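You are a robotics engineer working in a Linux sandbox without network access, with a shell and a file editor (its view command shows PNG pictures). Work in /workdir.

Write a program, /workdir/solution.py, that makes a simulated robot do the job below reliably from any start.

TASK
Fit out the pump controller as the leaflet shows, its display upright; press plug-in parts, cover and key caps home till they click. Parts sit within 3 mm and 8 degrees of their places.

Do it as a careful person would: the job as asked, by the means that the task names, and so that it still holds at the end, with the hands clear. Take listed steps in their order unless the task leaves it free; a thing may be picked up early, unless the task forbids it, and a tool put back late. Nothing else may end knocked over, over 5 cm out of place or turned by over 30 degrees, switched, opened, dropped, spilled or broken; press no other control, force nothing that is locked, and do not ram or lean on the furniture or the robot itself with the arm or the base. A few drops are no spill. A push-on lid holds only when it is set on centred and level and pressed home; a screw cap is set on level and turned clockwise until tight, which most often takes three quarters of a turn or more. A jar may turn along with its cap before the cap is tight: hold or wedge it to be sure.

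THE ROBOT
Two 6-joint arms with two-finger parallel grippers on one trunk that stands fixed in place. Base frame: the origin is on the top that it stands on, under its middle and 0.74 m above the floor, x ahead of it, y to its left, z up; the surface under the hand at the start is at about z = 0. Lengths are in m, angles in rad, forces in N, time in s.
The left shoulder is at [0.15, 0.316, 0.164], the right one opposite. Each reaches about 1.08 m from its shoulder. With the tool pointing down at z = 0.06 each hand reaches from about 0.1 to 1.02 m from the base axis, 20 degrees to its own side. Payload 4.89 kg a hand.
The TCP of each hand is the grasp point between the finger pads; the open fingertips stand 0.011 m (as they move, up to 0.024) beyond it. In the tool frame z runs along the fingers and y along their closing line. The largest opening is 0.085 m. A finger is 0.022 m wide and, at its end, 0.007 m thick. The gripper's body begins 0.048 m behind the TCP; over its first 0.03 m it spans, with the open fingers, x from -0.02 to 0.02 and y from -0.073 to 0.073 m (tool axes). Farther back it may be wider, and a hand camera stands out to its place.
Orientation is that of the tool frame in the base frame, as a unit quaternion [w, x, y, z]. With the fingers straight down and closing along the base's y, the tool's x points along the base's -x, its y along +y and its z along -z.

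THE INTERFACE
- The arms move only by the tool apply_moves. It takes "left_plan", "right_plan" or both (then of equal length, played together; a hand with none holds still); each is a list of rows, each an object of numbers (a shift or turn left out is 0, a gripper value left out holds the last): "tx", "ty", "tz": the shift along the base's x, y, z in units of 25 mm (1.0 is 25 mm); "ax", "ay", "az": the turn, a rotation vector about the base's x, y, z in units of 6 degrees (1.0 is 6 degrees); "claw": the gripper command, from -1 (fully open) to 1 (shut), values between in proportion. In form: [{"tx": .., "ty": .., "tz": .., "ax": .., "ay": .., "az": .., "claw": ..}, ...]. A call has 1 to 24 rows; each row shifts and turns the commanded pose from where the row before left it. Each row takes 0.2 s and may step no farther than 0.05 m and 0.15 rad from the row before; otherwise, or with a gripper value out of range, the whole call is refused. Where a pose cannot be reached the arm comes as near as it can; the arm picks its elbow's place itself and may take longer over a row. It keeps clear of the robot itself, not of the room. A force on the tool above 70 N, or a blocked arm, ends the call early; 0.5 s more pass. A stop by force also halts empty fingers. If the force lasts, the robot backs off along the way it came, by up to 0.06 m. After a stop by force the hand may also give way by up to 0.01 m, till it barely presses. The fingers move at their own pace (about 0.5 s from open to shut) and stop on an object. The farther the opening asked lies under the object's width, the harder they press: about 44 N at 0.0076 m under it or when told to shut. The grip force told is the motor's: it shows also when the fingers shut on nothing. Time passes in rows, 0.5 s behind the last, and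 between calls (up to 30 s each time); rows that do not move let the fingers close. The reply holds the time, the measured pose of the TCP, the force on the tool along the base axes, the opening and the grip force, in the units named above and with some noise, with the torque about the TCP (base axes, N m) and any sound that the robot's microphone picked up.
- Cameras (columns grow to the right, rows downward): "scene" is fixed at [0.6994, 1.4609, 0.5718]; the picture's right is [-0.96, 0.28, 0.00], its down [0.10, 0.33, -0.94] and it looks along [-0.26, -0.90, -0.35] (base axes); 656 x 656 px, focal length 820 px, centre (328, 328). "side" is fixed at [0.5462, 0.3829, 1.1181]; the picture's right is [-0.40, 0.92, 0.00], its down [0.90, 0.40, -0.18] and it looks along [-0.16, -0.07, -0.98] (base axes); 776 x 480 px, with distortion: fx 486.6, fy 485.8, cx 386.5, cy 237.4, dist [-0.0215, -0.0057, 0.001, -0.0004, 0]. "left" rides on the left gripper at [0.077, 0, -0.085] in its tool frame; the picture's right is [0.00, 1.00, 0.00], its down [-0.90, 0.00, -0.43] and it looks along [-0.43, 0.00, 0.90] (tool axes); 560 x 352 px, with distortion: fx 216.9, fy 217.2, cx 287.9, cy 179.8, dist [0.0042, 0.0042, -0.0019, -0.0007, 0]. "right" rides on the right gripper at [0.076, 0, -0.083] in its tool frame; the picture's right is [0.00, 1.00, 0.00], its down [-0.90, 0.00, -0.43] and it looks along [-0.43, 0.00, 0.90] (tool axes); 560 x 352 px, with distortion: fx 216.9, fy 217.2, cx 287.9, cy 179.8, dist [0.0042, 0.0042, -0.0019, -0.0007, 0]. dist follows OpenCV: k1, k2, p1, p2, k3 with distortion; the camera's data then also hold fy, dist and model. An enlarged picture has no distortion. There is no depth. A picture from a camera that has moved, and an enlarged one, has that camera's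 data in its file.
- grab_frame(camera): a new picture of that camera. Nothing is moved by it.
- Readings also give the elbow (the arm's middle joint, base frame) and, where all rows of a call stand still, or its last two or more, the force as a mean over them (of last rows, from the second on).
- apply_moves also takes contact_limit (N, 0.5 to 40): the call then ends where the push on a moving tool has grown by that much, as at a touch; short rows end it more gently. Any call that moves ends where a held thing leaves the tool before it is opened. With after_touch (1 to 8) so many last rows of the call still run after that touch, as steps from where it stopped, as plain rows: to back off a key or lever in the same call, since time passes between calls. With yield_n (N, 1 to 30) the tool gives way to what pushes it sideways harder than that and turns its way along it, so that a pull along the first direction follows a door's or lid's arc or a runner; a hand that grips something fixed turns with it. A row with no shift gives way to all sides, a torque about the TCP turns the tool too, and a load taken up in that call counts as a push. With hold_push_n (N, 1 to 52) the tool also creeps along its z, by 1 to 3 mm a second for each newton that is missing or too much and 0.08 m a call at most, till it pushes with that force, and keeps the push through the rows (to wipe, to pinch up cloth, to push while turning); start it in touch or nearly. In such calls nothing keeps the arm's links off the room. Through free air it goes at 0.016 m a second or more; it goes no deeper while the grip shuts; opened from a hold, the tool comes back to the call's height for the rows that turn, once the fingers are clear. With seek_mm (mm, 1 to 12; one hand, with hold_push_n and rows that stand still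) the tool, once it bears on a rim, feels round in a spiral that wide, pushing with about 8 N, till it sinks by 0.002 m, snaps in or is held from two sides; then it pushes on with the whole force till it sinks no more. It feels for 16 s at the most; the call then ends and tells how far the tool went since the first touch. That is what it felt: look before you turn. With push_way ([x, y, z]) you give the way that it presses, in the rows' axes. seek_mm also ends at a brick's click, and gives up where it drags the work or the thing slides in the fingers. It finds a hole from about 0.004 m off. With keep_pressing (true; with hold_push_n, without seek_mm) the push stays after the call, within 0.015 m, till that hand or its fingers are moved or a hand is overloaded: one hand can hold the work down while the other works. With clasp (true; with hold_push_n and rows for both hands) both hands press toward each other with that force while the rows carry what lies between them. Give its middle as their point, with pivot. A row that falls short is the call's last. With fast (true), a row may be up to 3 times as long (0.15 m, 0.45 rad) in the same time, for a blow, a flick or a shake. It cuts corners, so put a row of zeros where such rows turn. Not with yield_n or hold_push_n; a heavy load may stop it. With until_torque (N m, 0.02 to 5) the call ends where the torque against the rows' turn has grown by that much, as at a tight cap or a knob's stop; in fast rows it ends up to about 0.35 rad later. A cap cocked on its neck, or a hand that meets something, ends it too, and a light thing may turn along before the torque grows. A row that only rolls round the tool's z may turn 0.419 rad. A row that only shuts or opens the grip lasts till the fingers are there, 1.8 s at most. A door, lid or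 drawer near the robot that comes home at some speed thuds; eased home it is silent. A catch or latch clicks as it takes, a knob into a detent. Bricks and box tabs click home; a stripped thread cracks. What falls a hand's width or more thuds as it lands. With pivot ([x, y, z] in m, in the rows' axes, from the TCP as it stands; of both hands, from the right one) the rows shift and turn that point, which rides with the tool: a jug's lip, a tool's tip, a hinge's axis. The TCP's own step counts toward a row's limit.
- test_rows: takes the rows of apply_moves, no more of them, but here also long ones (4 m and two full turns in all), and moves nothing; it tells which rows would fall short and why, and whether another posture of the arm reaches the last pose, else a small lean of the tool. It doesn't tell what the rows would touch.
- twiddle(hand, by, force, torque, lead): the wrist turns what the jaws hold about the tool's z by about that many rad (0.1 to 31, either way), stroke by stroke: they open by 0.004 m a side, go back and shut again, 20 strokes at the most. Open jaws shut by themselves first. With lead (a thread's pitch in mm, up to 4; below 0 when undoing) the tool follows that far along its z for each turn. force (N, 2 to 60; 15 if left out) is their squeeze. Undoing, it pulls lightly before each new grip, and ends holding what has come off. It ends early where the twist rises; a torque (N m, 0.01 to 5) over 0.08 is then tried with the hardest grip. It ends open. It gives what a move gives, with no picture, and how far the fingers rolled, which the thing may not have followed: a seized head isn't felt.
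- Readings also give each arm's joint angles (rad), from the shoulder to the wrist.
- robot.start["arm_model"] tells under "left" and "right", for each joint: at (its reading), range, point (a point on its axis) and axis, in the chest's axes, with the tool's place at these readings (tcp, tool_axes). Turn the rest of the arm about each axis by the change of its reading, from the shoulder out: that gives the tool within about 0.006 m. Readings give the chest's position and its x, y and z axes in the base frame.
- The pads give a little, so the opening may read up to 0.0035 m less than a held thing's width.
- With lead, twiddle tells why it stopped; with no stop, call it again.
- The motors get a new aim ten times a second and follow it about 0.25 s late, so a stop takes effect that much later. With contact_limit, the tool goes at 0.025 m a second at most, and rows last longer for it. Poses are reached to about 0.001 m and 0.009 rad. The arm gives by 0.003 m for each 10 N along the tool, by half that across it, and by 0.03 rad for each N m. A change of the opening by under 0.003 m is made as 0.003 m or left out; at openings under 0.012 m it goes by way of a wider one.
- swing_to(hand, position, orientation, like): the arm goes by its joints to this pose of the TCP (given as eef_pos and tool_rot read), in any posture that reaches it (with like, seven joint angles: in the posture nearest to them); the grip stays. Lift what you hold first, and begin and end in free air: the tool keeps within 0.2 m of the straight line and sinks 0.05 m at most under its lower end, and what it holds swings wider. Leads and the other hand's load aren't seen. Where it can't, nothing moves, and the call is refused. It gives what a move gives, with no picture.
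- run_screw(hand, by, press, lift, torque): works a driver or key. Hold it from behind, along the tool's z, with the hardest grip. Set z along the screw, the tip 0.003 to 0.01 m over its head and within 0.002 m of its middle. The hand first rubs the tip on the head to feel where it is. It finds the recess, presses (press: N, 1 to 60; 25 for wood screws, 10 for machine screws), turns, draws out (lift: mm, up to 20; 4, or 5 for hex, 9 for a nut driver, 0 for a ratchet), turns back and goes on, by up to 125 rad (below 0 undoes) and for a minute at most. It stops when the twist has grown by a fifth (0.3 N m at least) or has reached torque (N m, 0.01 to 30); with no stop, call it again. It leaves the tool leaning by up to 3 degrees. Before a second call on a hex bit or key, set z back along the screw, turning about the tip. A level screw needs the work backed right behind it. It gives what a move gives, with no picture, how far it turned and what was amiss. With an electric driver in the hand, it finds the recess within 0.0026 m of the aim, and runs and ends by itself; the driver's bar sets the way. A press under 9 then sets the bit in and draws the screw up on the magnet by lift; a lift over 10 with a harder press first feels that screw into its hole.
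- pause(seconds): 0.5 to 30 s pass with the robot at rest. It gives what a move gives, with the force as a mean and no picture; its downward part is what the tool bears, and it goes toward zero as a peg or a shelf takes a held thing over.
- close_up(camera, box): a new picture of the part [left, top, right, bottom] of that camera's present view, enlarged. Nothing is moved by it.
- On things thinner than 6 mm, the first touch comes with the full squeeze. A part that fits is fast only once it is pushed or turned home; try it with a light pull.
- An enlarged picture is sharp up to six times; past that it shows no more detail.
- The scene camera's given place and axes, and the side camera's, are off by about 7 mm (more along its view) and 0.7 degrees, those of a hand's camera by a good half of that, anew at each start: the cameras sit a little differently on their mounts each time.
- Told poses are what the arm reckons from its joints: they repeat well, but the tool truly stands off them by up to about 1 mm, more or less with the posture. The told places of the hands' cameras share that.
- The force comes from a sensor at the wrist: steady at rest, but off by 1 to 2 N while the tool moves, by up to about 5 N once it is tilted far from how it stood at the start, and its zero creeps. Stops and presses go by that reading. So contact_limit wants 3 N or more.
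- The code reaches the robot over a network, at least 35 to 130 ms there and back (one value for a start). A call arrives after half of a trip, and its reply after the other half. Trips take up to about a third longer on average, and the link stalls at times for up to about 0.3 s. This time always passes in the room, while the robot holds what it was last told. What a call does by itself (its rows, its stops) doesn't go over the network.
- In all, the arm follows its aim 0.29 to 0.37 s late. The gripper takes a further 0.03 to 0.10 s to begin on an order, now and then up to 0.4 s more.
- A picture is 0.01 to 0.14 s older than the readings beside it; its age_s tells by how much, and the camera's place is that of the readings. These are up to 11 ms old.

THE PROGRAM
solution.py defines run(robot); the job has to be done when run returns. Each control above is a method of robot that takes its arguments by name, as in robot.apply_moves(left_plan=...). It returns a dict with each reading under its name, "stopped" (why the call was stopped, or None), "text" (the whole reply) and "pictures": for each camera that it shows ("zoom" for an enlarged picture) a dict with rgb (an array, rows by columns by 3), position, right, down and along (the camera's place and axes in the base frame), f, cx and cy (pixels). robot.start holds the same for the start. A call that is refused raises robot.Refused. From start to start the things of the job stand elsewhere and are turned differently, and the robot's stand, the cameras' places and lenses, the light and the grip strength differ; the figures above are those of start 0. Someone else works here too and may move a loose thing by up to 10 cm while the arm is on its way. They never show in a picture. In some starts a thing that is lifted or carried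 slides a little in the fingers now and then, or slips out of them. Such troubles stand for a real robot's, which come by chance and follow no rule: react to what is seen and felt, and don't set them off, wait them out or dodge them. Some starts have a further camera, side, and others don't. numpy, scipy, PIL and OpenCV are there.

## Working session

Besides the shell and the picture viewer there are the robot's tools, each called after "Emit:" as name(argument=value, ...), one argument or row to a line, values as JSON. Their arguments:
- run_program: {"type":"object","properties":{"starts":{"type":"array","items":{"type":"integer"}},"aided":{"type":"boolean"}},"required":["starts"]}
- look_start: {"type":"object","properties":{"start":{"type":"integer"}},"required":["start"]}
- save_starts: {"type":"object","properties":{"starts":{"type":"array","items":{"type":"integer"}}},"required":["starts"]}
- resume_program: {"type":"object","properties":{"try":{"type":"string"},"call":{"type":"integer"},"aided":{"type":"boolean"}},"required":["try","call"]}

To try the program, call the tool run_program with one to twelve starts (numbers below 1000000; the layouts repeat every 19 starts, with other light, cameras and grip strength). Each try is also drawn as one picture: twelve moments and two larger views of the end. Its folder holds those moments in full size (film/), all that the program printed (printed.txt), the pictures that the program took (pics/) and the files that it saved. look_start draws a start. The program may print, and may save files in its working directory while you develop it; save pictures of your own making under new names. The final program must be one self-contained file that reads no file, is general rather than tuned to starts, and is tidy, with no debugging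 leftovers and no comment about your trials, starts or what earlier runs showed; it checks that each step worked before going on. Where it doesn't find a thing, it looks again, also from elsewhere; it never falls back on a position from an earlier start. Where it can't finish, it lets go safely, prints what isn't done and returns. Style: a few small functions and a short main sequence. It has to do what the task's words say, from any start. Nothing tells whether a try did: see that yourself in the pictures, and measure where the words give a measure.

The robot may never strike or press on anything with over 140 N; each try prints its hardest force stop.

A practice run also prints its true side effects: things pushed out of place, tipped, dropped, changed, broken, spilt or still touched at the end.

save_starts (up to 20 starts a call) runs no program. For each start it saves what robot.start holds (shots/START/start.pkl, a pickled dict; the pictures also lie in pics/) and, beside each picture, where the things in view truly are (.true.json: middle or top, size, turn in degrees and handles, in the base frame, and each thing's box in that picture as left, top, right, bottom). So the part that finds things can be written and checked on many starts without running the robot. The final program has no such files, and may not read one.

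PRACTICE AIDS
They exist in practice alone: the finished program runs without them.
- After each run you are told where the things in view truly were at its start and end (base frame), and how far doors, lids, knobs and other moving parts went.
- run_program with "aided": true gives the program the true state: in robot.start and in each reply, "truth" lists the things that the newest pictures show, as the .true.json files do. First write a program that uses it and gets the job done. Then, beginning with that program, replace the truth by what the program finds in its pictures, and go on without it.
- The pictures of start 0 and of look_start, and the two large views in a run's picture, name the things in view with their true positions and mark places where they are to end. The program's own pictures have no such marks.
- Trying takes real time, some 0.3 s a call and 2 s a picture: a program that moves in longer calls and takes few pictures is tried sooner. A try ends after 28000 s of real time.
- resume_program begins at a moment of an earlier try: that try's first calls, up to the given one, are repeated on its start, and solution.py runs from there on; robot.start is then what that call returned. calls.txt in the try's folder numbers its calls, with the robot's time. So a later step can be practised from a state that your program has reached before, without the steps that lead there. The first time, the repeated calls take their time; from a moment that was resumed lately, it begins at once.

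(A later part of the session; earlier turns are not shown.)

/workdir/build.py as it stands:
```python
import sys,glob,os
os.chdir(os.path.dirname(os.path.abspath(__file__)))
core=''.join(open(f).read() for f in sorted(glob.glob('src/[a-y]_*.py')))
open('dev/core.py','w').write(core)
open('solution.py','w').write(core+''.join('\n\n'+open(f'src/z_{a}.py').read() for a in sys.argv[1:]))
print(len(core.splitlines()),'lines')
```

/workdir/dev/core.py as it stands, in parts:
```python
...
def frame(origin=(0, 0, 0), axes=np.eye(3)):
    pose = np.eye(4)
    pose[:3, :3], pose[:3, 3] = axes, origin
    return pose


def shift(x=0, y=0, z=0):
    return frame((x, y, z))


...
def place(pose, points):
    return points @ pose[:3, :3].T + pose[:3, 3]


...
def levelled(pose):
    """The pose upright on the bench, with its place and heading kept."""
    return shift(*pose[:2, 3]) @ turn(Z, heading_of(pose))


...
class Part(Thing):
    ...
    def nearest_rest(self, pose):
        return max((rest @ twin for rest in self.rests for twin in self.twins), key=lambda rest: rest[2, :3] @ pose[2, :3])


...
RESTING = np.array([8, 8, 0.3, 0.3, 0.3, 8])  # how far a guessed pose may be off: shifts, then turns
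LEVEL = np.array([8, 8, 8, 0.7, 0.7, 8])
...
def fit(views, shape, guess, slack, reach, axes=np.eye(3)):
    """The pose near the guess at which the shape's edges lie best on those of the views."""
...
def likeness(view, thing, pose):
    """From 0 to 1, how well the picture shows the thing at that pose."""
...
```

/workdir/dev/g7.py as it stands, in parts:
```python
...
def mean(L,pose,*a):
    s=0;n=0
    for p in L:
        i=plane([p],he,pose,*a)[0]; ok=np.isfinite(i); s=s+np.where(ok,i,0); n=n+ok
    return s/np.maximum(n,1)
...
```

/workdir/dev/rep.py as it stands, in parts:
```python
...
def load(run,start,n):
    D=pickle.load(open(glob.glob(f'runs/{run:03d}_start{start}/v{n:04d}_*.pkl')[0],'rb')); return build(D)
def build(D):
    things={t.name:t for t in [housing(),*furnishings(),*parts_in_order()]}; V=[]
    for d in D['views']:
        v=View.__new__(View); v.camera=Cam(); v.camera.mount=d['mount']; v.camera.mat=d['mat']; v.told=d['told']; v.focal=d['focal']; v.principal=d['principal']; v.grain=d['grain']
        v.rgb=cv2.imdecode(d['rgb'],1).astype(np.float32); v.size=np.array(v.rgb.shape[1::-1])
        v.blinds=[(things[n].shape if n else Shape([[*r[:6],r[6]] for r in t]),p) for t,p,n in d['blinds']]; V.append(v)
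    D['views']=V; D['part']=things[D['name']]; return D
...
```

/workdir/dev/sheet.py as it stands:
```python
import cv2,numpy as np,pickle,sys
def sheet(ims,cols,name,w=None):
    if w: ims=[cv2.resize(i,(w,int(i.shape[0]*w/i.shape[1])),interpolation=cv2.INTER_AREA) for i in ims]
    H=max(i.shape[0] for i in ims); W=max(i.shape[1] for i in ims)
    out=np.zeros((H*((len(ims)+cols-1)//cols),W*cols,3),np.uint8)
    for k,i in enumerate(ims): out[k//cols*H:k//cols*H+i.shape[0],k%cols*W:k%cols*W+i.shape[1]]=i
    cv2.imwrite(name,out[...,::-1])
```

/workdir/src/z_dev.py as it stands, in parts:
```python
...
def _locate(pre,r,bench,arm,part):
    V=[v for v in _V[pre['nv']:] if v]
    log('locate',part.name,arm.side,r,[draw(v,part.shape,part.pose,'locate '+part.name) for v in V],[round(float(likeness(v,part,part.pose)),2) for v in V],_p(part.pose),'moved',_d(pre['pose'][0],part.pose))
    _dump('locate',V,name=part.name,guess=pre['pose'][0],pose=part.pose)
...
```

```bash
cd /workdir && cat src/e_bench*
```

```text
# ---------------------------------------------------------------- finding things

OPEN = 85
SURE = 0.75  # likeness at which a thing counts as seen


class Bench:
    """What the robot knows of its workplace. The arm that does the fitting comes first."""

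    def __init__(self, robot):
        self.robot, self.arms = robot, [Arm(robot, "left"), Arm(robot, "right")]
        self.housing, self.furnishings, self.parts = housing(), furnishings(), parts_in_order()
        self.things = [self.housing, *self.furnishings, *self.parts]
        self.mast, self.wall = Thing("mast", MAST, pose=np.eye(4)), Thing("wall", BACK_WALL)
        self.snags = []  # where a hand has had trouble since the parts were last looked over

    def known(self, but=None):
        return [thing for thing in (self.mast, self.wall, *self.things) if thing.pose is not None and thing is not but]

    def large(self, but=None):
        return [thing for thing in self.known(but) if thing.shape.size.max() > 100]

    def other(self, arm):
        return self.arms[1 - self.arms.index(arm)]

    def obstacles(self, arm, but=None):
        return self.known(but) + [self.other(arm)]

    def sight(self, arm, tool):
        """What the arm's camera takes in with the tool at that pose."""
        blinds = [(gripper(arm.opening), tool)] + [(ARM_BASE, shift(*each.base[:2])) for each in self.arms]
        blinds += [(thing.shape, thing.pose) for thing in self.known()]
        return Sight(arm.camera, tool @ arm.camera.on_tool, arm.camera.lens, blinds)

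    def landmark(self):
        """What shows where the housing is: itself, or its cover once that is on."""
        return next((part for part in self.parts if part.name == "cover" and part.is_fitted), self.housing)

    def put_housing(self, pose):
        for thing in [self.housing, self.wall] + [part for part in self.parts if part.is_fitted]:
            thing.pose = levelled(pose) @ thing.seat

    def look(self, arm, point=None, span=np.inf):
        """A picture with the point in its middle, about span high there; the whole view if none is given."""
        sight = self.sight(arm, arm.pose)
        box = sight.box(np.zeros(3) if point is None else point, span)
        view = View(sight, self.robot.close_up(camera=arm.side, box=box)["pictures"]["zoom"])
        if arm.camera.mat is None:
            arm.camera.mat = view.mat_colour()
        return view

    def way(self, arm, goal, opening, part=None):
        """A clear way to the goal that the robot accepts, if there is one; part is what the hand carries."""
        load = place(arm.held, part.shape.skin(part.shape.size.max() / 8)) if part else np.empty((0, 3))
        way = arm.route(arm.pose, goal, partial(arm.room, opening=opening, obstacles=self.obstacles(arm, part), load=load))
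        return way if way and arm.accepts(way) else None

    def go(self, arm, goal, part=None):
        """Bring the hand to the goal if there is a clear way, coming down by feel; tells whether there was."""
        way = self.way(arm, goal, arm.opening, part)
        if way:
            descent = max((k + 1 for k, pose in enumerate(way) if pose[2, 3] > ALOFT - 1), default=len(way))
            arm.follow(way[:descent])
            if stop := arm.send(way[descent:], contact_limit=6):
                raise Mishap(stop)
        return bool(way)


def make_way(bench, worker):
    """Fold the other arm up, and turn it as far away from this one as the room allows."""
    arm = bench.other(worker)
    for bearing, height in product(range(105, -61, -15), (560, 400)):
        stance = arm.stance(bearing * arm.sense, 330, height)
        is_roomy = arm.room([stance], OPEN, bench.obstacles(arm), 60)[0] > 0
        if is_roomy and (is_near(arm.pose, stance, 20, 5) or bench.go(arm, stance)):
            return


def lookouts(arm, point, distance):
    """Four poses over the point, or as near as the arm comes, with the wrist rolled by quarter turns."""
    stance = arm.stance(arm.bearing(point), np.clip(norm((point - arm.base)[:2]), 300, 800), point[2] + distance)
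    poses = [stance @ turn(Z, roll - 15 * arm.sense) for roll in (-135, -45, 45, 135)]
    return sorted(poses, key=lambda pose: abs(np.diff(arm.rolls(np.array([arm.pose, pose])))[0]))


def on_top(bench, view, spots):
    """Where the lines of sight to these spots come down on the housing, a holder or the cover."""
    rays = np.linspace(view.eye, spots, 200, axis=1)
    supports = [thing for thing in bench.large() if thing.shape.size.max() < 300]
    is_close = np.min([thing.distance(rays) for thing in supports], axis=0) < 4
    return rays[np.arange(len(rays)), is_close.argmax(1)][is_close.any(1)]


def pockets_for(bench, thing):
    """The floors of those pockets in the holders that the thing's foot goes into."""
    foot = np.sort(2 * thing.shape.halves[0, :2])
    return [place(holder.pose, floor) for holder in bench.known() for floor, mouth in holder.pockets if all(mouth > foot)]


def can_lie(bench, part, pose):
    """Whether the part could be at that pose: in its seat or a pocket, or else borne by something and not sunk in."""
    foot = place(pose, part.shape.middle) - part.shape.middle
    if abs(pose[2, 2]) > 0.9 and cdist([foot], [(bench.housing.pose @ part.seat)[:3, 3], *pockets_for(bench, part)]).min() < 14:
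        return True
    points = place(pose, part.shape.skin(6))
    firm, any_other = (min(points[:, 2].min(), *(thing.distance(points).min() for thing in things))
                       for things in (bench.large(part), bench.known(part)))
    return firm > -4 and any_other < 4


def best_pose(bench, views, part, guesses):
    """The pose near one of the guesses that suits all the views best, and how well it does; badly if it is impossible."""
    poses = [oriented(views, part, fit(views, part.shape, guess, LOOSE, max(part.span / 40, 3))) for guess in guesses]
    scores = [np.mean([likeness(view, part, pose) for view in views]) * max(can_lie(bench, part, pose), 0.7) for pose in poses]
    return max(zip(poses, scores), key=score_of)


def best_tilt(bench, views, part, pose):
    """Tilt a fairly good pose this way and that for as long as that makes it better, as for a part that leans."""
    before, (pose, score) = 0.25, best_pose(bench, views, part, [pose])
    while before + 0.01 < score < 0.9:
        middle, before = frame(place(pose, part.shape.middle)), score
        guesses = [middle @ turn(tilt) @ inv(middle) @ pose for tilt in [0 * Z, *ring(0 * Z, 14, 6)]]
        pose, score = max((pose, score), best_pose(bench, views, part, guesses), key=score_of)
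    return pose, score


def identify(bench, arm, things, spot, level, anywhere):
    """Give its pose to the one of these things that is seen at the spot, if any is."""
    view, found = bench.look(arm, spot, max(thing.span for thing in things)), []
    for thing in things:
        rests = [shift(z=level) @ rest for rest in (thing.rests if anywhere else thing.rests[:2])]
        slack = LOOSE if anywhere else LEVEL if thing is bench.housing else RESTING
        found.append((*recognise(view, thing, spot, thing.span / 6, rests, slack), thing))
    pose, score, thing = max(found, key=score_of)
    if anywhere:
        pose, score = best_tilt(bench, [view], thing, pose)
    if score > SURE and (thing not in bench.parts or can_lie(bench, thing, pose)):
        thing.pose = pose


def scan(bench, arm, things, anywhere=False):
    """Look for the things from where the hand is; anywhere: also in odd poses, in pockets and on top of other things."""
    wide = bench.look(arm)
    for thing in sorted(things, key=lambda thing: (-thing.shape.size.prod(), "grey" in thing.colours)):
        wide.blinds = bench.sight(arm, arm.pose).blinds
        spots = likely_spots(wide, thing)
        is_bare = wide.shows(wide.at_height(spots, 3))
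        places = [(spot, 0) for spot in spots[is_bare][:4]]
        if anywhere:
            places += [(floor + 12 * Z, floor[2]) for floor in pockets_for(bench, thing) if wide.shows(floor[None] + 20 * Z)]
            places += [(spot, spot[2] - 6) for spot in on_top(bench, wide, spots[~is_bare])[:4]]
        for spot, level in places:
            rivals = [other for other in things if other.pose is None and set(other.colours) & set(thing.colours)
                      and 0.5 < other.span / thing.span < 2]
            if thing.pose is None:
                identify(bench, arm, rivals, spot, level, anywhere)


def look_for(bench, arm, things, centre, stops=16, anywhere=False):
    """Scan from over the centre, then from places round it, until none of the things is missing."""
    centre = centre * (1, 1, 0)
    stands = lookouts(arm, centre, 300)
    stands += [lookouts(arm, point, 300)[k] for k in (0, 2) for point in ring(centre, 230, 6)]
    for stand in stands:
        missing = [thing for thing in things if thing.pose is None]
        if missing and stops and bench.go(arm, stand):
            stops -= 1
            scan(bench, arm, missing, anywhere)
            for thing in missing:
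                if anywhere and thing.pose is not None and not locate(bench, arm, thing):
                    thing.pose = None


def find_housing(bench):
    for arm in bench.arms:
        arm.grip(0)
        arm.follow([shift(z=400 - arm.pose[2, 3]) @ arm.pose])
        bench.go(arm, arm.stance(arm.bearing(arm.pose[:3, 3]), 360, 400))
    for roll, arm in product((0, 90, -90), bench.arms):
        if bench.go(arm, arm.stance(arm.bearing(arm.pose[:3, 3]), 360, 400) @ turn(Z, roll)):
            scan(bench, arm, [bench.housing])
        if bench.housing.pose is not None:
            return bench.put_housing(bench.housing.pose)
    raise Mishap("the housing is nowhere to be seen")


def solve_mount(told, seen):
    """The camera's mount with which the housing's poses in the camera, at these told poses of it, agree best."""
    corners = np.array(list(product((-50, 50), (-35, 35), [30])))

    def misfit(guess):
        cameras = told @ frame(guess[:3]) @ turn(guess[3:6])
        points = np.array([place(pose, corners) for pose in cameras @ seen])
        errors = points - place(levelled(told[0] @ seen[0]) @ shift(*guess[6:8]) @ turn(Z, guess[8]), corners)
        sight = unit(points - cameras[:, None, :3, 3])
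        errors -= 0.7 * sight * (errors * sight).sum(2, keepdims=True)
        return np.append(errors, guess[:6] * np.repeat([0.08, 0.8], 3))

    best = least_squares(misfit, np.zeros(9), loss="soft_l1", f_scale=0.4).x
    return frame(best[:3]) @ turn(best[3:6])


def calibrate(bench, arm):
    """Correct the hand camera's mount, so that the housing is seen in one place from near and far on all sides."""
    mark, told, seen = bench.housing, [], []
    for distance, aside in ((190, 70), (65, 0)):
        for k, stand in enumerate(lookouts(arm, mark.centre(), distance)):
            if not bench.go(arm, stand @ shift(y=aside * (-1) ** k)):
                continue
            view = bench.look(arm, mark.centre(), 190)
            pose, score = recognise(view, mark, mark.centre(), 25, mark.rests, LEVEL)
            if score > SURE:
                told.append(view.told)
                seen.append(inv(view.pose) @ fit([view], mark.shape, pose, LEVEL, 1.5))
                arm.camera.mount = solve_mount(np.array(told), np.array(seen))
                bench.put_housing(view.pose @ seen[-1])
    if len(seen) < 3 and arm is bench.arms[0]:
        raise Mishap("the housing is not seen well enough")
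    arm.camera.mat = bench.look(arm).mat_colour()


def find_parts(bench, arm):
    """Look afresh for all the parts that are still to be fitted."""
    loose = [part for part in bench.parts if not part.is_fitted]
    for part in loose:
        part.pose = None
    look_for(bench, arm, loose, bench.housing.centre(), stops=10)
    look_for(bench, arm, loose, bench.housing.centre(), stops=4, anywhere=True)
    bench.snags = []


def survey(bench):
    """Find the housing, give the work to the nearer arm, and find all that lies about."""
    find_housing(bench)
    bench.arms.sort(key=lambda arm: norm(arm.base - bench.housing.centre()))
    for arm in reversed(bench.arms):
        make_way(bench, arm)
        calibrate(bench, arm)
    bench.furnishings[0].headings = heading_of(bench.housing.pose) + np.arange(-30, 31, 2.5)  # the leaflet faces the work
    look_for(bench, bench.arms[0], bench.furnishings, bench.housing.centre())
    find_parts(bench, bench.arms[0])


def meeting_point(views, points):
    """Where the views' lines of sight through these points come nearest to each other."""
    sights = [unit(point - view.eye) for view, point in zip(views, points)]
    squeezes = [np.eye(3) - 0.999 * np.outer(sight, sight) for sight in sights]
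    return np.linalg.solve(sum(squeezes), sum(squeeze @ point for squeeze, point in zip(squeezes, points)))


def close_views(bench, arm, part):
    """Up to two near pictures of the part's place from different sides, with its sign in view if that can be."""
    views, centre = [], part.centre()
    arm.grip(0)
    rings = [(0, ALOFT), (80, ALOFT), (150, 130), (0, 260), (200, 260)]
    stands = [pose @ shift(x=10) for aside, height in rings
              for point in ring(centre * (1, 1, 0), aside, 8 if aside else 1) for pose in lookouts(arm, point, height)]
    sights = [(stand, bench.sight(arm, stand)) for stand in stands]
    if part.sign:
        sights.sort(key=lambda pair: all(facing(pair[1], part, pose) < 0.5 for pose in (part.pose, part.pose @ part.sign[-1])))
    for stand, sight in sights:
        is_new = all(unit(sight.eye - centre) @ unit(view.eye - centre) < np.cos(np.radians(30)) for view in views)
        if is_new and sight.share_in_view(part.shape, part.pose) > 0.6 and bench.go(arm, stand):
            views.append(bench.look(arm, centre, part.span))
        if len(views) == 2:
            break
    return views


def sightings(views, part, rest):
    """Rough poses like that rest, one from each view, moved to where their lines of sight meet."""
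    poses = [recognise(view, part, part.centre(), part.span / 6, [rest], LOOSE)[0] for view in views]
    middles = [place(pose, part.shape.middle) for pose in poses]
    return [frame(meeting_point(views, middles) - middle) @ pose for middle, pose in zip(middles, poses)]


def locate(bench, arm, part):
    """Measure the part's pose from close by, and that of a holder beside it; tells whether it is still about where it was."""
    views = close_views(bench, arm, part)
    if len(views) < 2:
        return True
    guesses = [part.pose, *sightings(views, part, shift(*-part.centre()[:2]) @ part.pose)]
    pose, score = best_pose(bench, views, part, guesses)
    if score < 0.9:
        others = [guess for rest in part.rests for guess in sightings(views, part, rest)]
        pose, score = best_pose(bench, views, part, [pose, pose @ turn(Z, 90), *others])
    if score < SURE:
        pose, score = best_tilt(bench, views, part, pose)
    if score < SURE:
        return False
    rest, middle = part.nearest_rest(pose), frame(part.shape.middle)
    flat = levelled(pose @ inv(rest)) @ rest
    part.pose = flat if is_near(flat @ middle, pose @ middle, 2.5, 5) else pose
    for thing in bench.known():
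        if thing.pockets and thing.distance(part.centre()[None]) < 30:
            thing.pose = fit(views, thing.shape, thing.pose, RESTING / (4, 4, 4, 4, 4, 16), 3)
    return True
```

```bash
cd /workdir && cat src/f_job*
```

```text
# ---------------------------------------------------------------- choosing grips and places

BACK = 45  # how far behind its grip the hand stops for a last look
LIFT = 25
SHOVE = 45  # how far a part is pushed to get it out of a tight place
STEEPEST = 56  # how far the hand may lean
LEANS = (10, 0, -10, 20, -20, 28, -28, 35, -35, 44, -44)  # from halfway between a part's two upward ways

Grip = namedtuple("Grip", "hand width opening")  # hand: the tool's pose in the part's frame
Plan = namedtuple("Plan", "grip goal")  # goal: the part's seated pose in the housing, its rest on the bench, or a shift


def grip_at(tips, closing, pointing, width, gap):
    axes = np.column_stack([np.cross(closing, pointing), closing, pointing])
    return Grip(frame(tips - fingertip(width) * pointing, axes), width, width + gap)


def top_grips(part, pose, gap):
    """The grips by which the part is pressed in, if it stands on its foot."""
    return [grip_at(part.hold * Z, heading[:3, 0], -Z, part.jaw, gap) for heading in part.turns if pose[2, 2] > 0.7]


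def side_grips(part, pose, rest, gap, aside):
    """The grips by which the part can be taken at that pose and put down in that rest, the least leaning first."""
    shape, ups, rests = part.shape, np.array([pose[2, :3], rest[2, :3]]), (part.nearest_rest(pose), rest)
    across = [heading[:3, 1] for heading in part.turns[:len(part.turns) // 2]] if part.is_round else [Y, X]
    for lean, closing, side in product(LEANS, across + [Z], (1, -1)):
        width = shape.size[0] if part.is_round and closing[2] == 0 else shape.size @ np.abs(closing)
        down = -ups.sum(0) + closing * (ups.sum(0) @ closing)
        if np.abs(ups @ closing).max() > 0.15 or norm(down) < 1 or width + gap > OPEN:
            continue
        pointing = turn(side * closing, lean)[:3, :3] @ unit(down)
        tips = shape.middle + 5 * pointing + aside * np.cross(closing, pointing)
        for up, each in zip(ups, rests):
            tips = tips + up * max(2 + 11 * norm(np.cross(up, pointing)) - place(each, tips)[2], 0)
        grip = grip_at(tips, side * closing, pointing, width, gap)
        if all(-tool[2, 2] > np.cos(np.radians(STEEPEST)) and place(tool, CAMERA_BODY)[2] > 33 for tool in rests @ grip.hand):
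            yield grip


def onward_rests(part, pose):
    """The rests that are a quarter turn nearer to standing on its foot."""
    return part.rests[:1] if pose[2, 2] > -0.7 else part.lying


def hand_room(bench, arm, part, tool, width, opening):
    """The least gap round the hand: open on its way to that pose along the fingers, and shut to the width from there up."""
    way_in = [tool @ shift(z=-distance) for distance in np.linspace(0, BACK, 4)]
    way_up = [shift(z=height) @ tool for height in (0, LIFT / 2, LIFT)]
    return min(arm.room(way_in, opening, bench.known(part)).min(), arm.room(way_up, width, bench.known(part)).min())


def choose(bench, arm, part, plans):
    """The first of the plans whose grip the arm can get to; untried grips with room to spare come first."""
    rated, barred = [], []
    for plan in plans:
        tool = part.pose @ plan.grip.hand
        tries = sum(is_near(tool, tried, 15, 25) for tried in part.tried)
        if tries < 2 and (room := hand_room(bench, arm, part, tool, plan.grip.width, plan.grip.opening)) > 0:
            rated.append((tries, -min(room // 1, 3), tool, plan))
    for *_, tool, plan in sorted(rated, key=itemgetter(0, 1)):
        if len(barred) < 10 and not any(is_near(tool, other, 15, 15) for other in barred):
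            if all(bench.way(arm, goal, plan.grip.opening) for goal in (tool @ shift(z=-BACK), shift(z=LIFT) @ tool)):
                return plan
            barred.append(tool)
    return None


def is_handy(bench, part, pose):
    """Whether the fitting arm could go on with the part if it lay at that pose, with room to spare."""
    arm = bench.arms[0]
    home = arm.stance(arm.bearing(bench.housing.centre()), 420, 200)
    grips = top_grips(part, pose, 25) or (
        grip for rest in onward_rests(part, pose) for grip in side_grips(part, pose, rest, 25, 0))
    for grip in grips:
        tool, room = pose @ grip.hand, partial(arm.room, opening=grip.opening, obstacles=bench.known(part))
        nearby = [frame(aside) @ tool for aside in ring(Z, 8, 4)]
        if (room(nearby).min() > 0 and hand_room(bench, arm, part, tool, grip.width, grip.opening) > 0
                and arm.crossing(home, tool @ shift(z=-BACK), room)):
            return True
    return False


def wrist_strain(arm, tool):
    return abs(arm.rolls(tool[None])[0]) / 180


def seating_plan(bench, arm, part):
    """A grip from above and the seated pose to go with it, with the most room for the fingers at the seat."""
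    @cache
    def room_at_seat(heading):
        tool = bench.housing.pose @ part.seat @ turn(Z, heading) @ top_grips(part, part.seat, 0)[0].hand
        return min(np.floor(hand_room(bench, arm, part, tool, part.jaw, part.jaw + 5)), 3) - wrist_strain(arm, tool)

    rated = []
    for grip in top_grips(part, part.pose, 12) + top_grips(part, part.pose, 5):
        rooms = [(room_at_seat(round(heading_of(twin @ grip.hand @ turn(Z, 90))) % 360), twin) for twin in part.twins]
        room, twin = max(rooms, key=itemgetter(0))
        rated.append((room + grip.opening / 100 - wrist_strain(arm, part.pose @ grip.hand), room, Plan(grip, part.seat @ twin)))
    return choose(bench, arm, part, [plan for _, room, plan in sorted(rated, key=itemgetter(0), reverse=True) if room > -2])


def carrying_plan(bench, arm, part):
    """A grip and the rest in which the part is put down with it; nearer to upright if that can be."""
    for rests in (onward_rests(part, part.pose), [part.nearest_rest(part.pose)], part.lying):
        plans = []
        for (gap, aside), rest in product([(12, 0), (5, 0), (5, 5), (5, -5), (5, 8), (5, -8)], rests):
            grips = top_grips(part, part.pose, gap) if rest[2, 2] > 0.9 and not aside else []
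            plans += [Plan(grip, rest) for grip in (*grips, *side_grips(part, part.pose, rest, gap, aside))]
        if plan := choose(bench, arm, part, plans):
            return plan
    return None


def shoves(bench, arm, part, heading):
    """The plans by which the shut fingertips can push the part along that heading."""
    ahead = frame(part.centre()) @ turn(Z, heading)
    rear, _, bottom = place(inv(ahead) @ part.pose, part.shape.skin(4)).min(0)
    push = frame(SHOVE * ahead[:3, 0])
    for lean, roll, aside in product((0, 15, -15, 30, -30), (0, 90, 180, 270), (0, 0.4, -0.4, 0.8, -0.8)):
        hand = turn(Z, roll) @ turn(Y, lean) @ DOWN @ shift(z=-fingertip(0))
        skin = place(hand, gripper_skin(0))
        floor = skin[:, 2].min() - 3
        front = skin[skin[:, 2] < floor - 2 * bottom, 0].max()
        tool = ahead @ shift(rear - front - 3, aside * (11 if roll % 180 else 7), bottom - floor) @ hand
        if arm.room(line(tool, push @ tool, 12), 0, bench.known(part)).min() > 0:
            yield Plan(Grip(inv(part.pose) @ tool, 0, 0), push)


def shoving_plan(bench, arm, part):
    """A push that takes the part into more room and against nothing."""
    skin, gaps = place(part.pose, part.shape.skin(4)), {}
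    for heading in range(0, 360, 15):
        moved = skin + np.outer(np.arange(0, 3 * SHOVE, SHOVE / 9), turn(Z, heading)[:3, 0])[:, None]
        gaps[heading] = np.min([thing.distance(moved) for thing in bench.known(part)], axis=(0, 2))
    usable = [heading for heading, gap in gaps.items() if gap[:10].min() > min(gap[0], 1) - 1.5]
    for heading in sorted(usable, key=lambda heading: -np.minimum(np.maximum.accumulate(gaps[heading]), 25).sum()):
        if plan := choose(bench, arm, part, shoves(bench, arm, part, heading)):
            return plan
    return None


def free_spots(bench, arm, part):
    """Places on bare mat within the fitting arm's reach; the roomiest, nearest and not beyond the housing first."""
    centre, here = bench.housing.centre() * (1, 1, 0), part.centre() * (1, 1, 0)
    spots = np.array([spot for radius in range(130, 400, 30) for spot in ring(centre, radius, 36)])
    gaps = np.min([thing.distance(spots + 5 * Z) for thing in bench.obstacles(arm, part)], axis=0)
    gaps -= norm(part.shape.size) / 2
    reach = norm((spots - bench.arms[0].base)[:, :2], axis=1)
    is_beyond = bench.housing.distance(np.linspace(here, spots, 15) + 15 * Z).min(0) < 0
    costs = norm(spots - centre, axis=1) + norm(spots - here, axis=1) / 2 - 3 * np.minimum(gaps, 60) + 150 * is_beyond
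    costs += np.random.default_rng().uniform(0, 30, len(spots))
    usable = (gaps > 20) & (reach > 330) & (reach < 720) & (spots[:, 0] > 100)
    for snag in bench.snags:
        usable &= norm((spots - snag)[:, :2], axis=1) > 90
    return spots[usable][np.argsort(costs[usable])][:60]


def free_places(bench, arm, part, rest):
    """Poses in that rest at which the held part can be put down and taken further."""
    for spot in free_spots(bench, arm, part):
        poses = [frame(spot) @ turn(Z, heading) @ rest for heading in range(0, 360, 30)]
        for pose in sorted(poses, key=lambda pose: wrist_strain(arm, pose @ inv(arm.held))):
            tool = shift(z=2) @ pose @ inv(arm.held)
            if hand_room(bench, arm, part, tool, arm.opening, arm.opening + 30) > 0 and is_handy(bench, part, pose):
                yield pose


# ---------------------------------------------------------------- handling parts

def last_look(bench, arm, part):
    """Correct the part's pose from where the hand is, unless it is hidden from there."""
    view = bench.look(arm, part.centre(), part.span)
    if view.share_in_view(part.shape, part.pose) > 0.4:
        seen = fit([view], part.shape, part.pose, RESTING / (3, 3, 1, 1, 1, 2), 3)
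        part.pose = oriented([view], part, seen)
        if part.pose is not seen or agreement(view, part.shape, seen, 0.15) < 0.6:
            raise Mishap("it does not lie as expected")


def reach_for(bench, arm, part, grip):
    """Stop just behind the grip for a last look, then feel the fingers into place."""
    if not bench.go(arm, part.pose @ grip.hand @ shift(z=-BACK)):
        raise Mishap("there is no clear way to it")
    arm.grip(grip.opening)
    last_look(bench, arm, part)
    tool = part.pose @ grip.hand
    part.tried.append(tool)
    arm.follow([tool @ shift(z=10 - BACK)])
    if arm.feel(tool, 5):
        raise Mishap("the fingers met something")


def shove(bench, arm, part, plan):
    """Push the part gently along the bench."""
    reach_for(bench, arm, part, plan.grip)
    start = arm.aim
    arm.feel(plan.goal @ start, 6)
    part.pose = arm.pose @ inv(start) @ part.pose
    arm.follow([line(arm.pose, start, 5)[0], arm.pose @ shift(z=-BACK)])


def take(bench, arm, part, grip):
    """Close the fingers on the part and lift it."""
    reach_for(bench, arm, part, grip)
    arm.grip(0)
    if abs(arm.opening - grip.width) > 3.5:
        arm.grip(grip.opening)
        raise Mishap("the fingers missed it")
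    arm.part, arm.held = part, inv(arm.pose) @ part.pose
    arm.held[1, 3] -= place(arm.held, part.shape.middle)[1]
    arm.follow([shift(z=LIFT) @ arm.pose])


def check_hold(bench, arm, part):
    """See how far the part has sunk or swung in the fingers; tells whether it was seen there."""
    if arm.opening < 4:
        raise Mishap("it has slipped out")
    view = bench.look(arm, place(arm.pose @ arm.held, part.shape.middle), part.span)
    part.pose, tips, found = arm.pose @ arm.held, arm.pose @ shift(z=fingertip(arm.opening) - 4), []
    for sunk, swung in product((0, 5, -5, -10), (0, 12, -12)):
        guess = shift(z=-sunk) @ tips @ turn(Y, swung) @ inv(tips) @ part.pose
        pose = fit([view], part.shape, guess, HELD * (1, 1, 1, 1 if swung else 0.03, 1, 1), 3, view.pose[:3, :3])
        doubt = 0.02 * norm(place(pose, part.shape.middle) - place(guess, part.shape.middle)) + 0.06 * bool(sunk) + 0.1 * bool(swung)
        found.append((pose, agreement(view, part.shape, pose, 0.1) - doubt))
    pose, score = max(found, key=score_of)
    if score > 0.6:
        part.pose, arm.held = pose, inv(arm.pose) @ pose
    return score > 0.6


def let_go(arm, part, gap):
    part.pose, arm.held = arm.pose @ arm.held, None
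    arm.grip(arm.opening + gap)
    arm.follow([arm.pose @ shift(z=-BACK)])


def put_down(bench, arm, part, rest):
    """Set the held part down by feel on a free place, or else where it was taken."""
    for pose in chain(islice(free_places(bench, arm, part, rest), 40), [part.tried[-1] @ arm.held]):
        if bench.go(arm, shift(z=LIFT) @ pose @ inv(arm.held), part):
            break
    else:
        raise Mishap("there is no room to put it down")
    check_hold(bench, arm, part)
    tool = pose @ inv(arm.held)
    arm.follow([shift(z=LIFT - 5) @ tool])
    if arm.feel(shift(z=9) @ tool, 4) or not arm.feel(shift(z=-14) @ tool, 3, pace=1):
        raise Mishap("it did not come down on the mat")
    let_go(arm, part, 12)


def measure_housing(bench, arm):
    """Bring the housing's pose up to date, since it has play in its jig."""
    mark = bench.landmark()
    view = bench.look(arm, mark.centre(), 170)
    bench.put_housing(fit([view], mark.shape, mark.pose, np.array([1, 1, 0.3, 0.1, 0.1, 0.5]), 2) @ inv(mark.seat))


def entry_height(bench, part, seat):
    """How far over its seat the part is clear of the housing and all that is in it."""
    skin = place(bench.housing.pose @ seat, part.shape.skin(part.shape.size.max() / 15))
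    return next(rise for rise in range(100)
                if min(thing.distance(skin + rise * Z).min() for thing in bench.known(part)) > 0.5)


def standing_proud(bench, arm, part, seat):
    """How far the picture shows the part over its seat; None if it is not in its socket."""
    measure_housing(bench, arm)
    part.pose = bench.housing.pose @ seat
    view = bench.look(arm, part.centre(), part.span)
    poses = [fit([view], part.shape, shift(z=rise) @ part.pose, np.array([0.15, 0.15, 3, 0.5, 0.5, 0.5]), 2) for rise in (0, 4, 8)]
    pose = max(poses, key=lambda pose: agreement(view, part.shape, pose, 0.1))
    return pose[2, 3] - seat[2, 3] if agreement(view, part.shape, pose, 0.1) > 0.6 else None


def line_up(bench, arm, part, seat):
    """Bring the held part to just over the mouth of its seat; gives the tool's pose for the part seated."""
    entry = entry_height(bench, part, seat)
    if not bench.go(arm, shift(z=entry + 14) @ bench.housing.pose @ seat @ inv(arm.held), part):
        raise Mishap("there is no clear way to its seat")
    is_seen = check_hold(bench, arm, part)
    if not is_seen or arm.held[2, 2] > -0.99 or fingertip(arm.opening) - place(arm.held, part.shape.high * Z)[2] < 3:
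        raise Mishap("it has slid in the fingers")
    measure_housing(bench, arm)
    tool = bench.housing.pose @ seat @ inv(arm.held)
    for rise in (6, 2):
        arm.follow([shift(z=entry + rise) @ tool])
    return tool


def push_in(bench, arm, part, seat):
    """Feel the held part into its seat and press; tells whether it clicked."""
    for _ in range(3):
        arm.feel(line_up(bench, arm, part, seat), 5, pace=2)
        if arm.heard_click or arm.press(33 if part.clicks else 10, seek_mm=3):
            return True
        if check_hold(bench, arm, part) and part.pose[2, 3] < seat[2, 3] + 2:
            return False
        arm.follow([shift(z=LIFT) @ arm.pose])
    raise Mishap("it does not go into its seat")


def press_on_top(bench, arm, part):
    """Press the part down with the shut fingertips."""
    arm.grip(0)
    top = frame(place(part.pose, part.shape.high * Z) + fingertip(0) * Z, arm.pose[:3, :3])
    arm.follow([shift(z=10) @ top])
    arm.feel(shift(z=-4) @ top, 5, pace=2)
    arm.press(45)
    arm.follow([shift(z=20) @ top])


def press_in(bench, arm, part, seat):
    """Press the held part home, let go, and see that it sits there."""
    has_clicked = push_in(bench, arm, part, seat)
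    let_go(arm, part, 5)
    if part.clicks and not has_clicked:
        press_on_top(bench, arm, part)
    proud = standing_proud(bench, arm, part, seat)
    if not has_clicked and (proud is None or proud > 2):
        raise Mishap("it is not home")
    part.is_fitted = True


# ---------------------------------------------------------------- the job

def find(bench, part):
    """Measure where the part is; if it is not where it was, search near there, then everywhere with both hands."""
    fitter, centre = bench.arms[0], bench.housing.centre()
    last = centre if part.pose is None else part.centre()
    make_way(bench, fitter)
    if part.pose is not None and locate(bench, fitter, part):
        return
    alike = [other for other in bench.parts if not other.is_fitted and set(other.colours) & set(part.colours)]
    for arm, things, spot, stops in [(fitter, [part], last, 4)] + [(arm, alike, centre, 16) for arm in bench.arms]:
        for thing in things:
            thing.pose = None
        make_way(bench, arm)
        look_for(bench, arm, things, spot, stops, anywhere=True)
        if part.pose is not None:
            return make_way(bench, fitter)
    raise Mishap("it is nowhere to be seen")


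def carry(bench, arm, part, plan):
    take(bench, arm, part, plan.grip)
    put_down(bench, arm, part, plan.goal)


def move_over(bench, part):
    """Put the part on a free place, upright if that can be, or else push it into more room; tells whether a hand could."""
    for (planner, action), arm in product([(carrying_plan, carry), (shoving_plan, shove)], bench.arms):
        make_way(bench, arm)
        if (arm is bench.arms[0] or locate(bench, arm, part)) and (plan := planner(bench, arm, part)):
            action(bench, arm, part, plan)
            return True
    return False


def move_neighbour(bench, part):
    """Take away a loose part that hems this one in."""
    loose = [other for other in bench.known(part) if other in bench.parts and not other.is_fitted]
    for gap, other in sorted(((other.distance(part.centre()[None])[0], other) for other in loose), key=itemgetter(0)):
        if gap < 60:
            find(bench, other)
            if move_over(bench, other):
                return
    raise Mishap("neither hand can get at it")


def free_hands(bench):
    """After a mishap: back off, and put down what is still held."""
    for arm in bench.arms:
        if arm.held is not None and arm.opening < 4:
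            arm.part.pose, arm.held = arm.pose @ arm.held, None
        if arm.held is None and arm.pose[2, 3] < 130:
            arm.follow([arm.pose @ shift(z=-BACK)])
        elif arm.held is not None:
            bench.snags.append(arm.pose[:3, 3])
            arm.follow([shift(z=LIFT) @ arm.pose])
            check_hold(bench, arm, arm.part)
            put_down(bench, arm, arm.part, arm.part.nearest_rest(arm.part.pose))
    make_way(bench, bench.arms[0])


def fit_part(bench, part):
    arm = bench.arms[0]
    for _ in range(6):
        find(bench, part)
        if plan := seating_plan(bench, arm, part):
            take(bench, arm, part, plan.grip)
            return press_in(bench, arm, part, plan.goal)
        if not move_over(bench, part):
            move_neighbour(bench, part)
    raise Mishap("it cannot be taken from above")


def persist(bench, part, tries=10):
    """Fit the part, beginning afresh after each mishap, and looking round again when they keep coming."""
    for count in range(tries):
        try:
            if count:
                free_hands(bench)
            if bench.snags or count % 3 == 2:
                find_parts(bench, bench.arms[0])
            return fit_part(bench, part)
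        except Mishap as mishap:
            print(f"{part.name}: {mishap}")
    free_hands(bench)
    raise Mishap(f"the {part.name} could not be fitted")


def withdraw(bench):
    """Let go of whatever is still held and take both hands clear."""
    for arm in bench.arms:
        with suppress(Mishap):
            if arm.held is not None:
                arm.feel(shift(z=-arm.pose[2, 3]) @ arm.pose, 4)
                arm.grip(arm.opening + 12)
            arm.follow([raised(arm.pose, 150)])


def run(robot):
    bench = Bench(robot)
    try:
        survey(bench)
        for part in bench.parts:
            persist(bench, part)
    except Mishap as mishap:
        print(f"Stopped: {mishap}. Not done: {', '.join(part.name for part in bench.parts if not part.is_fitted)}.")
    withdraw(bench)
```

```bash
cd /workdir && cat src/z_dev.py && cat dev/rep.py && cat dev/c5.py && cat dev/st.py && ls runs | tail -40 && du -sh runs && df -h /workdir | tail -1
```

```text
# ---- development hooks (not part of the final program)
import pickle as _pk, time as _time, traceback as _tb
_N=[0]; _T=[0]; _B=[None]; _CALLS=[0]
def log(*a):
    with open('log.txt','a') as f: print(f'[{_T[0]:.0f}|{_CALLS[0]}]',*a,file=f)
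def _p(pose):
    if pose is None: return None
    up=pose[2,:3]; k=np.abs(up).argmax(); h=pose[:3,0] if k==2 else pose[:3,2]
    return f"({pose[0,3]:.1f},{pose[1,3]:.1f},{pose[2,3]:.1f}) {'+-'[int(up[k]<0)]}{'xyz'[k]} off={np.degrees(np.arccos(min(1,abs(up[k])))):.1f} yaw={np.degrees(np.arctan2(h[1],h[0])):.1f}"
def _d(a,b):
    m,s=step_between(a,b); return f"{m.round(1).tolist()} {s.round(1).tolist()}"
def draw(view,shape,pose,text):
    im=np.clip(view.rgb,0,255).astype(np.uint8).copy()
    if pose is not None:
        tol=0.4+0.8*view.pixel_size(place(pose,shape.middle)); pts,_,off=match_edges(view,shape,pose,2*tol)
        for (u,v),o in zip(view.pixels(pts),off): cv2.circle(im,(int(round(u)),int(round(v))),1,(255,0,255) if abs(o)<tol else (255,255,0),-1)
    _N[0]+=1; cv2.putText(im,f'{_N[0]} {text}',(4,20),0,0.6,(255,0,0),2); cv2.imwrite(f'd{_N[0]:04d}.jpg',im[...,::-1]); return f'#{_N[0]}'
_V=[]
def _wrap(name,after,owner=None):
    f=getattr(owner,name) if owner else globals()[name]
    def g(*a,**k):
        pre=dict(t=_time.process_time(),held=[getattr(x,'held',None) for x in a if isinstance(x,Arm)],pose=[x.pose for x in a if isinstance(x,Part)],housing=_B[0] and _B[0].housing.pose,nv=len(_V))
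        try: r=f(*a,**k)
        except Mishap as e:
            if not getattr(e,'told',0): e.told=1; log('MISHAP in',name,e)
            if name=='take': after(pre,None,*a,**k)
            raise
        after(pre,r,*a,**k); return r
    setattr(owner,name,g) if owner else globals().__setitem__(name,g)
def _look(pre,v,bench,arm,point=None,span=None):
    _B[0]=bench; _V.append(v)
    if len(_V)>8: _V[-9]=None
    if point is None: log('wide',draw(v,None,None,'wide'),arm.side,_p(arm.pose))
_wrap('look',_look,Bench)
def _dump(tag,views,**k):
    def one(v):
        return dict(rgb=cv2.imencode('.png',np.clip(v.rgb+.5,0,255).astype(np.uint8))[1],told=v.told,mount=v.camera.mount,mat=v.camera.mat,focal=v.focal,principal=v.principal,grain=v.grain,
                    blinds=[(np.column_stack([s.centres,s.halves,s.is_round]),p,next((t.name for t in _B[0].things if t.shape is s),None)) for s,p in v.blinds])
    _pk.dump(dict(views=[one(v) for v in views],**k),open(f'v{_N[0]:04d}_{tag}.pkl','wb'))
_REC=[]
_wrap('recognise',lambda pre,r,view,thing,*a:_REC.append((r[1],thing,r[0])))
def _identify(pre,r,bench,arm,things,*a):
    R=sorted(_REC[-len(things):],key=lambda x:-x[0]); s,t,p=R[0]
    log('identify',draw(_V[-1],t.shape,p,f'{t.name} {s:.2f}'),'OK' if s>SURE else 'no',[(x[1].name,round(float(x[0]),2)) for x in R],_p(p),f"{_time.process_time()-pre['t']:.1f}s")
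_wrap('identify',_identify)
def _locate(pre,r,bench,arm,part):
    V=[v for v in _V[pre['nv']:] if v]
    log('locate',part.name,arm.side,r,[draw(v,part.shape,part.pose,'locate '+part.name) for v in V],[round(float(likeness(v,part,part.pose)),2) for v in V],_p(part.pose),'moved',_d(pre['pose'][0],part.pose))
    _dump('locate',V,name=part.name,guess=pre['pose'][0],pose=part.pose)
_wrap('locate',_locate)
_wrap('calibrate',lambda pre,r,bench,arm:log('mount',arm.side,_d(np.eye(4),arm.camera.mount),'housing',_p(bench.housing.pose),[round(float(x[0]),2) for x in _REC[-8:]]))
def _take(pre,r,bench,arm,part,grip):
    if len(_V)>pre['nv']: log('take',part.name,arm.side,draw(_V[-1],part.shape,part.pose,'take '+part.name),f'a={agreement(_V[-1],part.shape,part.pose,0.15):.2f}','seen',_d(pre['pose'][0],part.pose),f'width {arm.opening:.1f}/{grip.width:.0f}/{grip.opening:.0f}','tool',_p(arm.pose),'held',None if arm.held is None else _d(inv(grip.hand),arm.held))
_wrap('take',_take)
def _hold(pre,r,bench,arm,part):
    c=frame(part.shape.middle)
    log('hold',r,draw(_V[-1],part.shape,part.pose,'hold '+part.name),f'a={agreement(_V[-1],part.shape,part.pose,0.1):.2f}','slid',_d(pre['held'][0]@c,arm.held@c),f'w={arm.opening:.1f}')
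    _dump('hold',_V[-1:],name=part.name,tool=arm.pose,held=pre['held'][0],now=arm.held,opening=arm.opening)
_wrap('check_hold',_hold)
_wrap('put_down',lambda pre,r,bench,arm,part,rest:log('put',part.name,_p(part.pose)))
_wrap('measure_housing',lambda pre,r,bench,arm:log('housing',draw(_V[-1],bench.landmark().shape,bench.landmark().pose,'housing'),_d(pre['housing'],bench.housing.pose)))
_wrap('standing_proud',lambda pre,r,bench,arm,part,seat:log('proud',draw(_V[-1],part.shape,part.pose,'seated '+part.name),r,f'a={agreement(_V[-1],part.shape,part.pose,0.1):.2f}',_dump('proud',_V[-1:],name=part.name,pose=part.pose,housing=bench.housing.pose) or ''))
_wrap('shove',lambda pre,r,bench,arm,part,plan:log('shove',part.name,arm.side,plan.goal[:2,3].round(),'tool',_p(arm.pose),'went',_d(pre['pose'][0],part.pose)))
for _n in ('seating_plan','carrying_plan','shoving_plan'): _wrap(_n,lambda pre,r,bench,arm,part,_n=_n:log(_n,part.name,arm.side,r is not None,f"{_time.process_time()-pre['t']:.1f}s") if r is None or _time.process_time()-pre['t']>2 else None)
_R=[None]
_wrap('read',lambda pre,r,arm,reply:_R.__setitem__(0,reply),Arm)
def _send(pre,r,arm,rows,**o):
    if not rows: return
    R=_R[0]; _T[0]=R['t']
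    if r or R.get('heard') or 'hold_push_n' in o:
        rel=''
        if arm.held is not None and _B[0]: rel='part in housing '+_p(inv(_B[0].housing.pose)@arm.pose@arm.held)
        log('  send',o,'stopped:',r and r[30:75],'heard:',R.get('heard'),'F',R[arm.side+'_ft_force'],rel,[v for k,v in R.items() if 'went' in k or 'seek' in k])
_wrap('send',_send,Arm)
_wrap('accepts',lambda pre,r,arm,poses:r or log('REFUSED',arm.side,_p(poses[-1])),Arm)
class _Counting:
    def __init__(s,r): s._r=r
    def __getattr__(s,n):
        f=getattr(s._r,n)
        if n not in ('apply_moves','close_up','test_rows','pause'): return f
        def g(**k): _CALLS[0]+=1; return f(**k)
        return g
_wrap('persist',lambda pre,r,bench,part,*a:(log('DONE',part.name,f'cpu {_time.process_time():.0f}'),_pk.dump(dict(poses={t.name:t.pose for t in bench.things},fitted=[p.name for p in bench.parts if p.is_fitted],cams=[(a.side,a.camera.mount,a.camera.mat) for a in bench.arms]),open(f'state{_CALLS[0]}.pkl','wb'))))
_wrap('survey',lambda pre,r,bench:(log('SURVEY missing',[t.name for t in bench.things if t.pose is None]),_pk.dump({t.name:t.pose for t in bench.things},open('poses.pkl','wb'))))
_run=run
def run(robot):
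    try: _run(_Counting(robot))
    except Exception: log(_tb.format_exc()); raise
    finally: print('end',_T[0],_CALLS[0],round(_time.process_time()))
# replay of dumped views
from fake import *
import glob
from sheet import sheet
class Cam: pass
def load(run,start,n):
    D=pickle.load(open(glob.glob(f'runs/{run:03d}_start{start}/v{n:04d}_*.pkl')[0],'rb')); return build(D)
def build(D):
    things={t.name:t for t in [housing(),*furnishings(),*parts_in_order()]}; V=[]
    for d in D['views']:
        v=View.__new__(View); v.camera=Cam(); v.camera.mount=d['mount']; v.camera.mat=d['mat']; v.told=d['told']; v.focal=d['focal']; v.principal=d['principal']; v.grain=d['grain']
        v.rgb=cv2.imdecode(d['rgb'],1).astype(np.float32); v.size=np.array(v.rgb.shape[1::-1])
        v.blinds=[(things[n].shape if n else Shape([[*r[:6],r[6]] for r in t]),p) for t,p,n in d['blinds']]; V.append(v)
    D['views']=V; D['part']=things[D['name']]; return D
def zoom(view,shape,poses,k=3,half=85,gain=1.0,text=''):
    c=view.pixels(place(poses[0],shape.middle)); x0,y0=np.clip((c-half).astype(int),0,view.size-2*half)
    im=cv2.resize((255*np.clip(view.rgb[y0:y0+2*half,x0:x0+2*half]/255*gain,0,1)**0.7).astype(np.uint8),None,fx=k,fy=k,interpolation=cv2.INTER_CUBIC)
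    for pose,col in zip(poses,[(255,0,255),(0,255,0),(255,255,0)]):
        pts=view.edges(shape,pose)[0]; pts=pts[view.shows(pts,shape)]
        for u,v in (view.pixels(pts)-[x0,y0]+.5)*k-.5: cv2.circle(im,(int(round(u)),int(round(v))),1,col,-1)
    cv2.putText(im,text,(4,20),0,0.6,(255,0,0),2); return im
from raw import *
b=state(29,127,945); a=b.arms[0]; part=thing(b,'white key cap')
for n in (212,230,234):
    D=pickle.load(open(f'runs/029_start127/v{n:04d}_hold.pkl','rb')); setpose(a,D['tool'],D['opening']); a.held=D['now']; part.pose=a.pose@a.held
    load=place(a.held,part.shape.skin(3)); room=partial(a.room,opening=a.opening,obstacles=b.obstacles(a,part),load=load)
    print(n,pp(a.pose),'point',a.pose[:3,2].round(2)*100,'roll',a.rolls(a.pose[None]),'room',room([a.pose]),'up',room(line(a.pose,raised(a.pose,260),20)).round(), 'spare',room([raised(a.pose,h) for h in (110,140,180,260,380)],spare=12).round())
    print(why(b,a,a.pose,a.opening,part),gaps(b,a,raised(a.pose,110),a.opening,part,30))
    for pose in islice(free_places(b,a,part,part.nearest_rest(part.pose)),0,12,4):
        t=time.time(); w=b.way(a,shift(z=LIFT)@pose@inv(a.held),a.opening,part); print('  ',pp(pose),w and len(w),round(time.time()-t,1))
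        if w: print(np.array([p[:3,3] for p in w]).round().astype(int).tolist())
# bench from a state dump: st.load(run,start,calls=None)
from fake import *
import glob,re
def state(run,start,calls=None):
    fs=sorted(glob.glob(f'runs/{run:03d}_start{start}/state*.pkl'),key=lambda f:int(re.findall(r'state(\d+)',f)[0]))
    if calls==0: S=dict(poses=pickle.load(open(f'runs/{run:03d}_start{start}/poses.pkl','rb')),fitted=[])
    else: S=pickle.load(open([f for f in fs if calls is None or int(re.findall(r'state(\d+)',f)[0])<=calls][-1],'rb'))
    b=make(start%19,S['poses'])
    for p in b.parts: p.is_fitted=p.name in S['fitted']
    b.put_housing(b.housing.pose); return b
def thing(b,name): return next(t for t in b.things if t.name==name)
def gaps(b,arm,tool,opening,but=None,limit=15):
    skin=place(tool,gripper_skin(round(opening))); balls=arm.links(tool[None])[0][0]; out={}
    for o in b.obstacles(arm,but):
        d=o.distance(skin); e=o.distance(balls)-arm.RADII; e[:arm.NEAR_BASE]=99
        if d.min()<limit: out[getattr(o,'name','arm')]=(round(float(d.min()),1),gripper_skin(round(opening))[d.argmin()].round().tolist())
        if e.min()<limit+10: out[getattr(o,'name','arm')+'/ball']=(round(float(e.min()),1),int(e.argmin()))
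    return out
020_start18
020_start8
020_start9
021_start1
021_start8
021_start9
022_start19
022_start20
022_start21
022_start22
022_start24
022_start27
022_start28
022_start33
023_start42
023_start50
024_start101
024_start102
024_start105
024_start106
024_start108
024_start110
024_start111
024_start112
026_start112
027_start112
028_start106
029_start120
029_start121
029_start122
029_start123
029_start124
029_start126
029_start127
029_start128
029_start129
029_start130
029_start131
029_start132
031_start127
8.4G	runs
/dev/vda        252G  9.9G   72G  13% /
```

```bash
cd /workdir && python3 build.py dev && cat > dev/c6.py <<'EOF'
from rep import *
rows=[]
for f in sorted(glob.glob('runs/02[2-9]_start*/v*_locate.pkl')):
    D=pickle.load(open(f,'rb'))
    pose=D['pose']
    off=np.degrees(np.arccos(min(1,np.abs(pose[2,:3]).max())))
    if off<0.01: continue
    D=build(D); part=D['part']; V=D['views']
    if len(V)<2: continue
    rest=part.nearest_rest(pose); off=np.degrees(np.arccos(min(1,rest[2,:3]@pose[2,:3])))
    flat=levelled(pose@inv(rest))@rest
    mid=place(pose,part.shape.middle); 
    flat=frame((mid-place(flat,part.shape.middle))*(1,1,0))@flat
    dz=mid[2]-place(flat,part.shape.middle)[2]
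    if off<3 and dz>2.5: continue
    s=np.mean([likeness(v,part,pose) for v in V])
    f2=fit(V,part.shape,flat,RESTING,3); s2=np.mean([likeness(v,part,f2) for v in V])
    f3=fit(V,part.shape,shift(z=dz)@flat,LEVEL,3); s3=np.mean([likeness(v,part,f3) for v in V])
    print(f[5:-11],part.name,f'off {off:.1f} dz {dz:.1f} s {s:.2f} flat {s2:.2f} level {s3:.2f} dz {place(f3,part.shape.middle)[2]-place(flat,part.shape.middle)[2]:.1f}')
EOF
cd /workdir && PYTHONPATH=dev python3 dev/c6.py
```

```text
1552 linesTraceback (most recent call last):
  File "/workdir/dev/c6.py", line 1, in <module>
    from rep import *
  File "/workdir/dev/rep.py", line 2, in <module>
    from fake import *
  File "/workdir/dev/fake.py", line 2, in <module>
    import core; from core import *
    ^^^^^^^^^^^
  File "/workdir/dev/core.py", line 13, in <module>
    import cv2
ModuleNotFoundError: No module named 'cv2'
```

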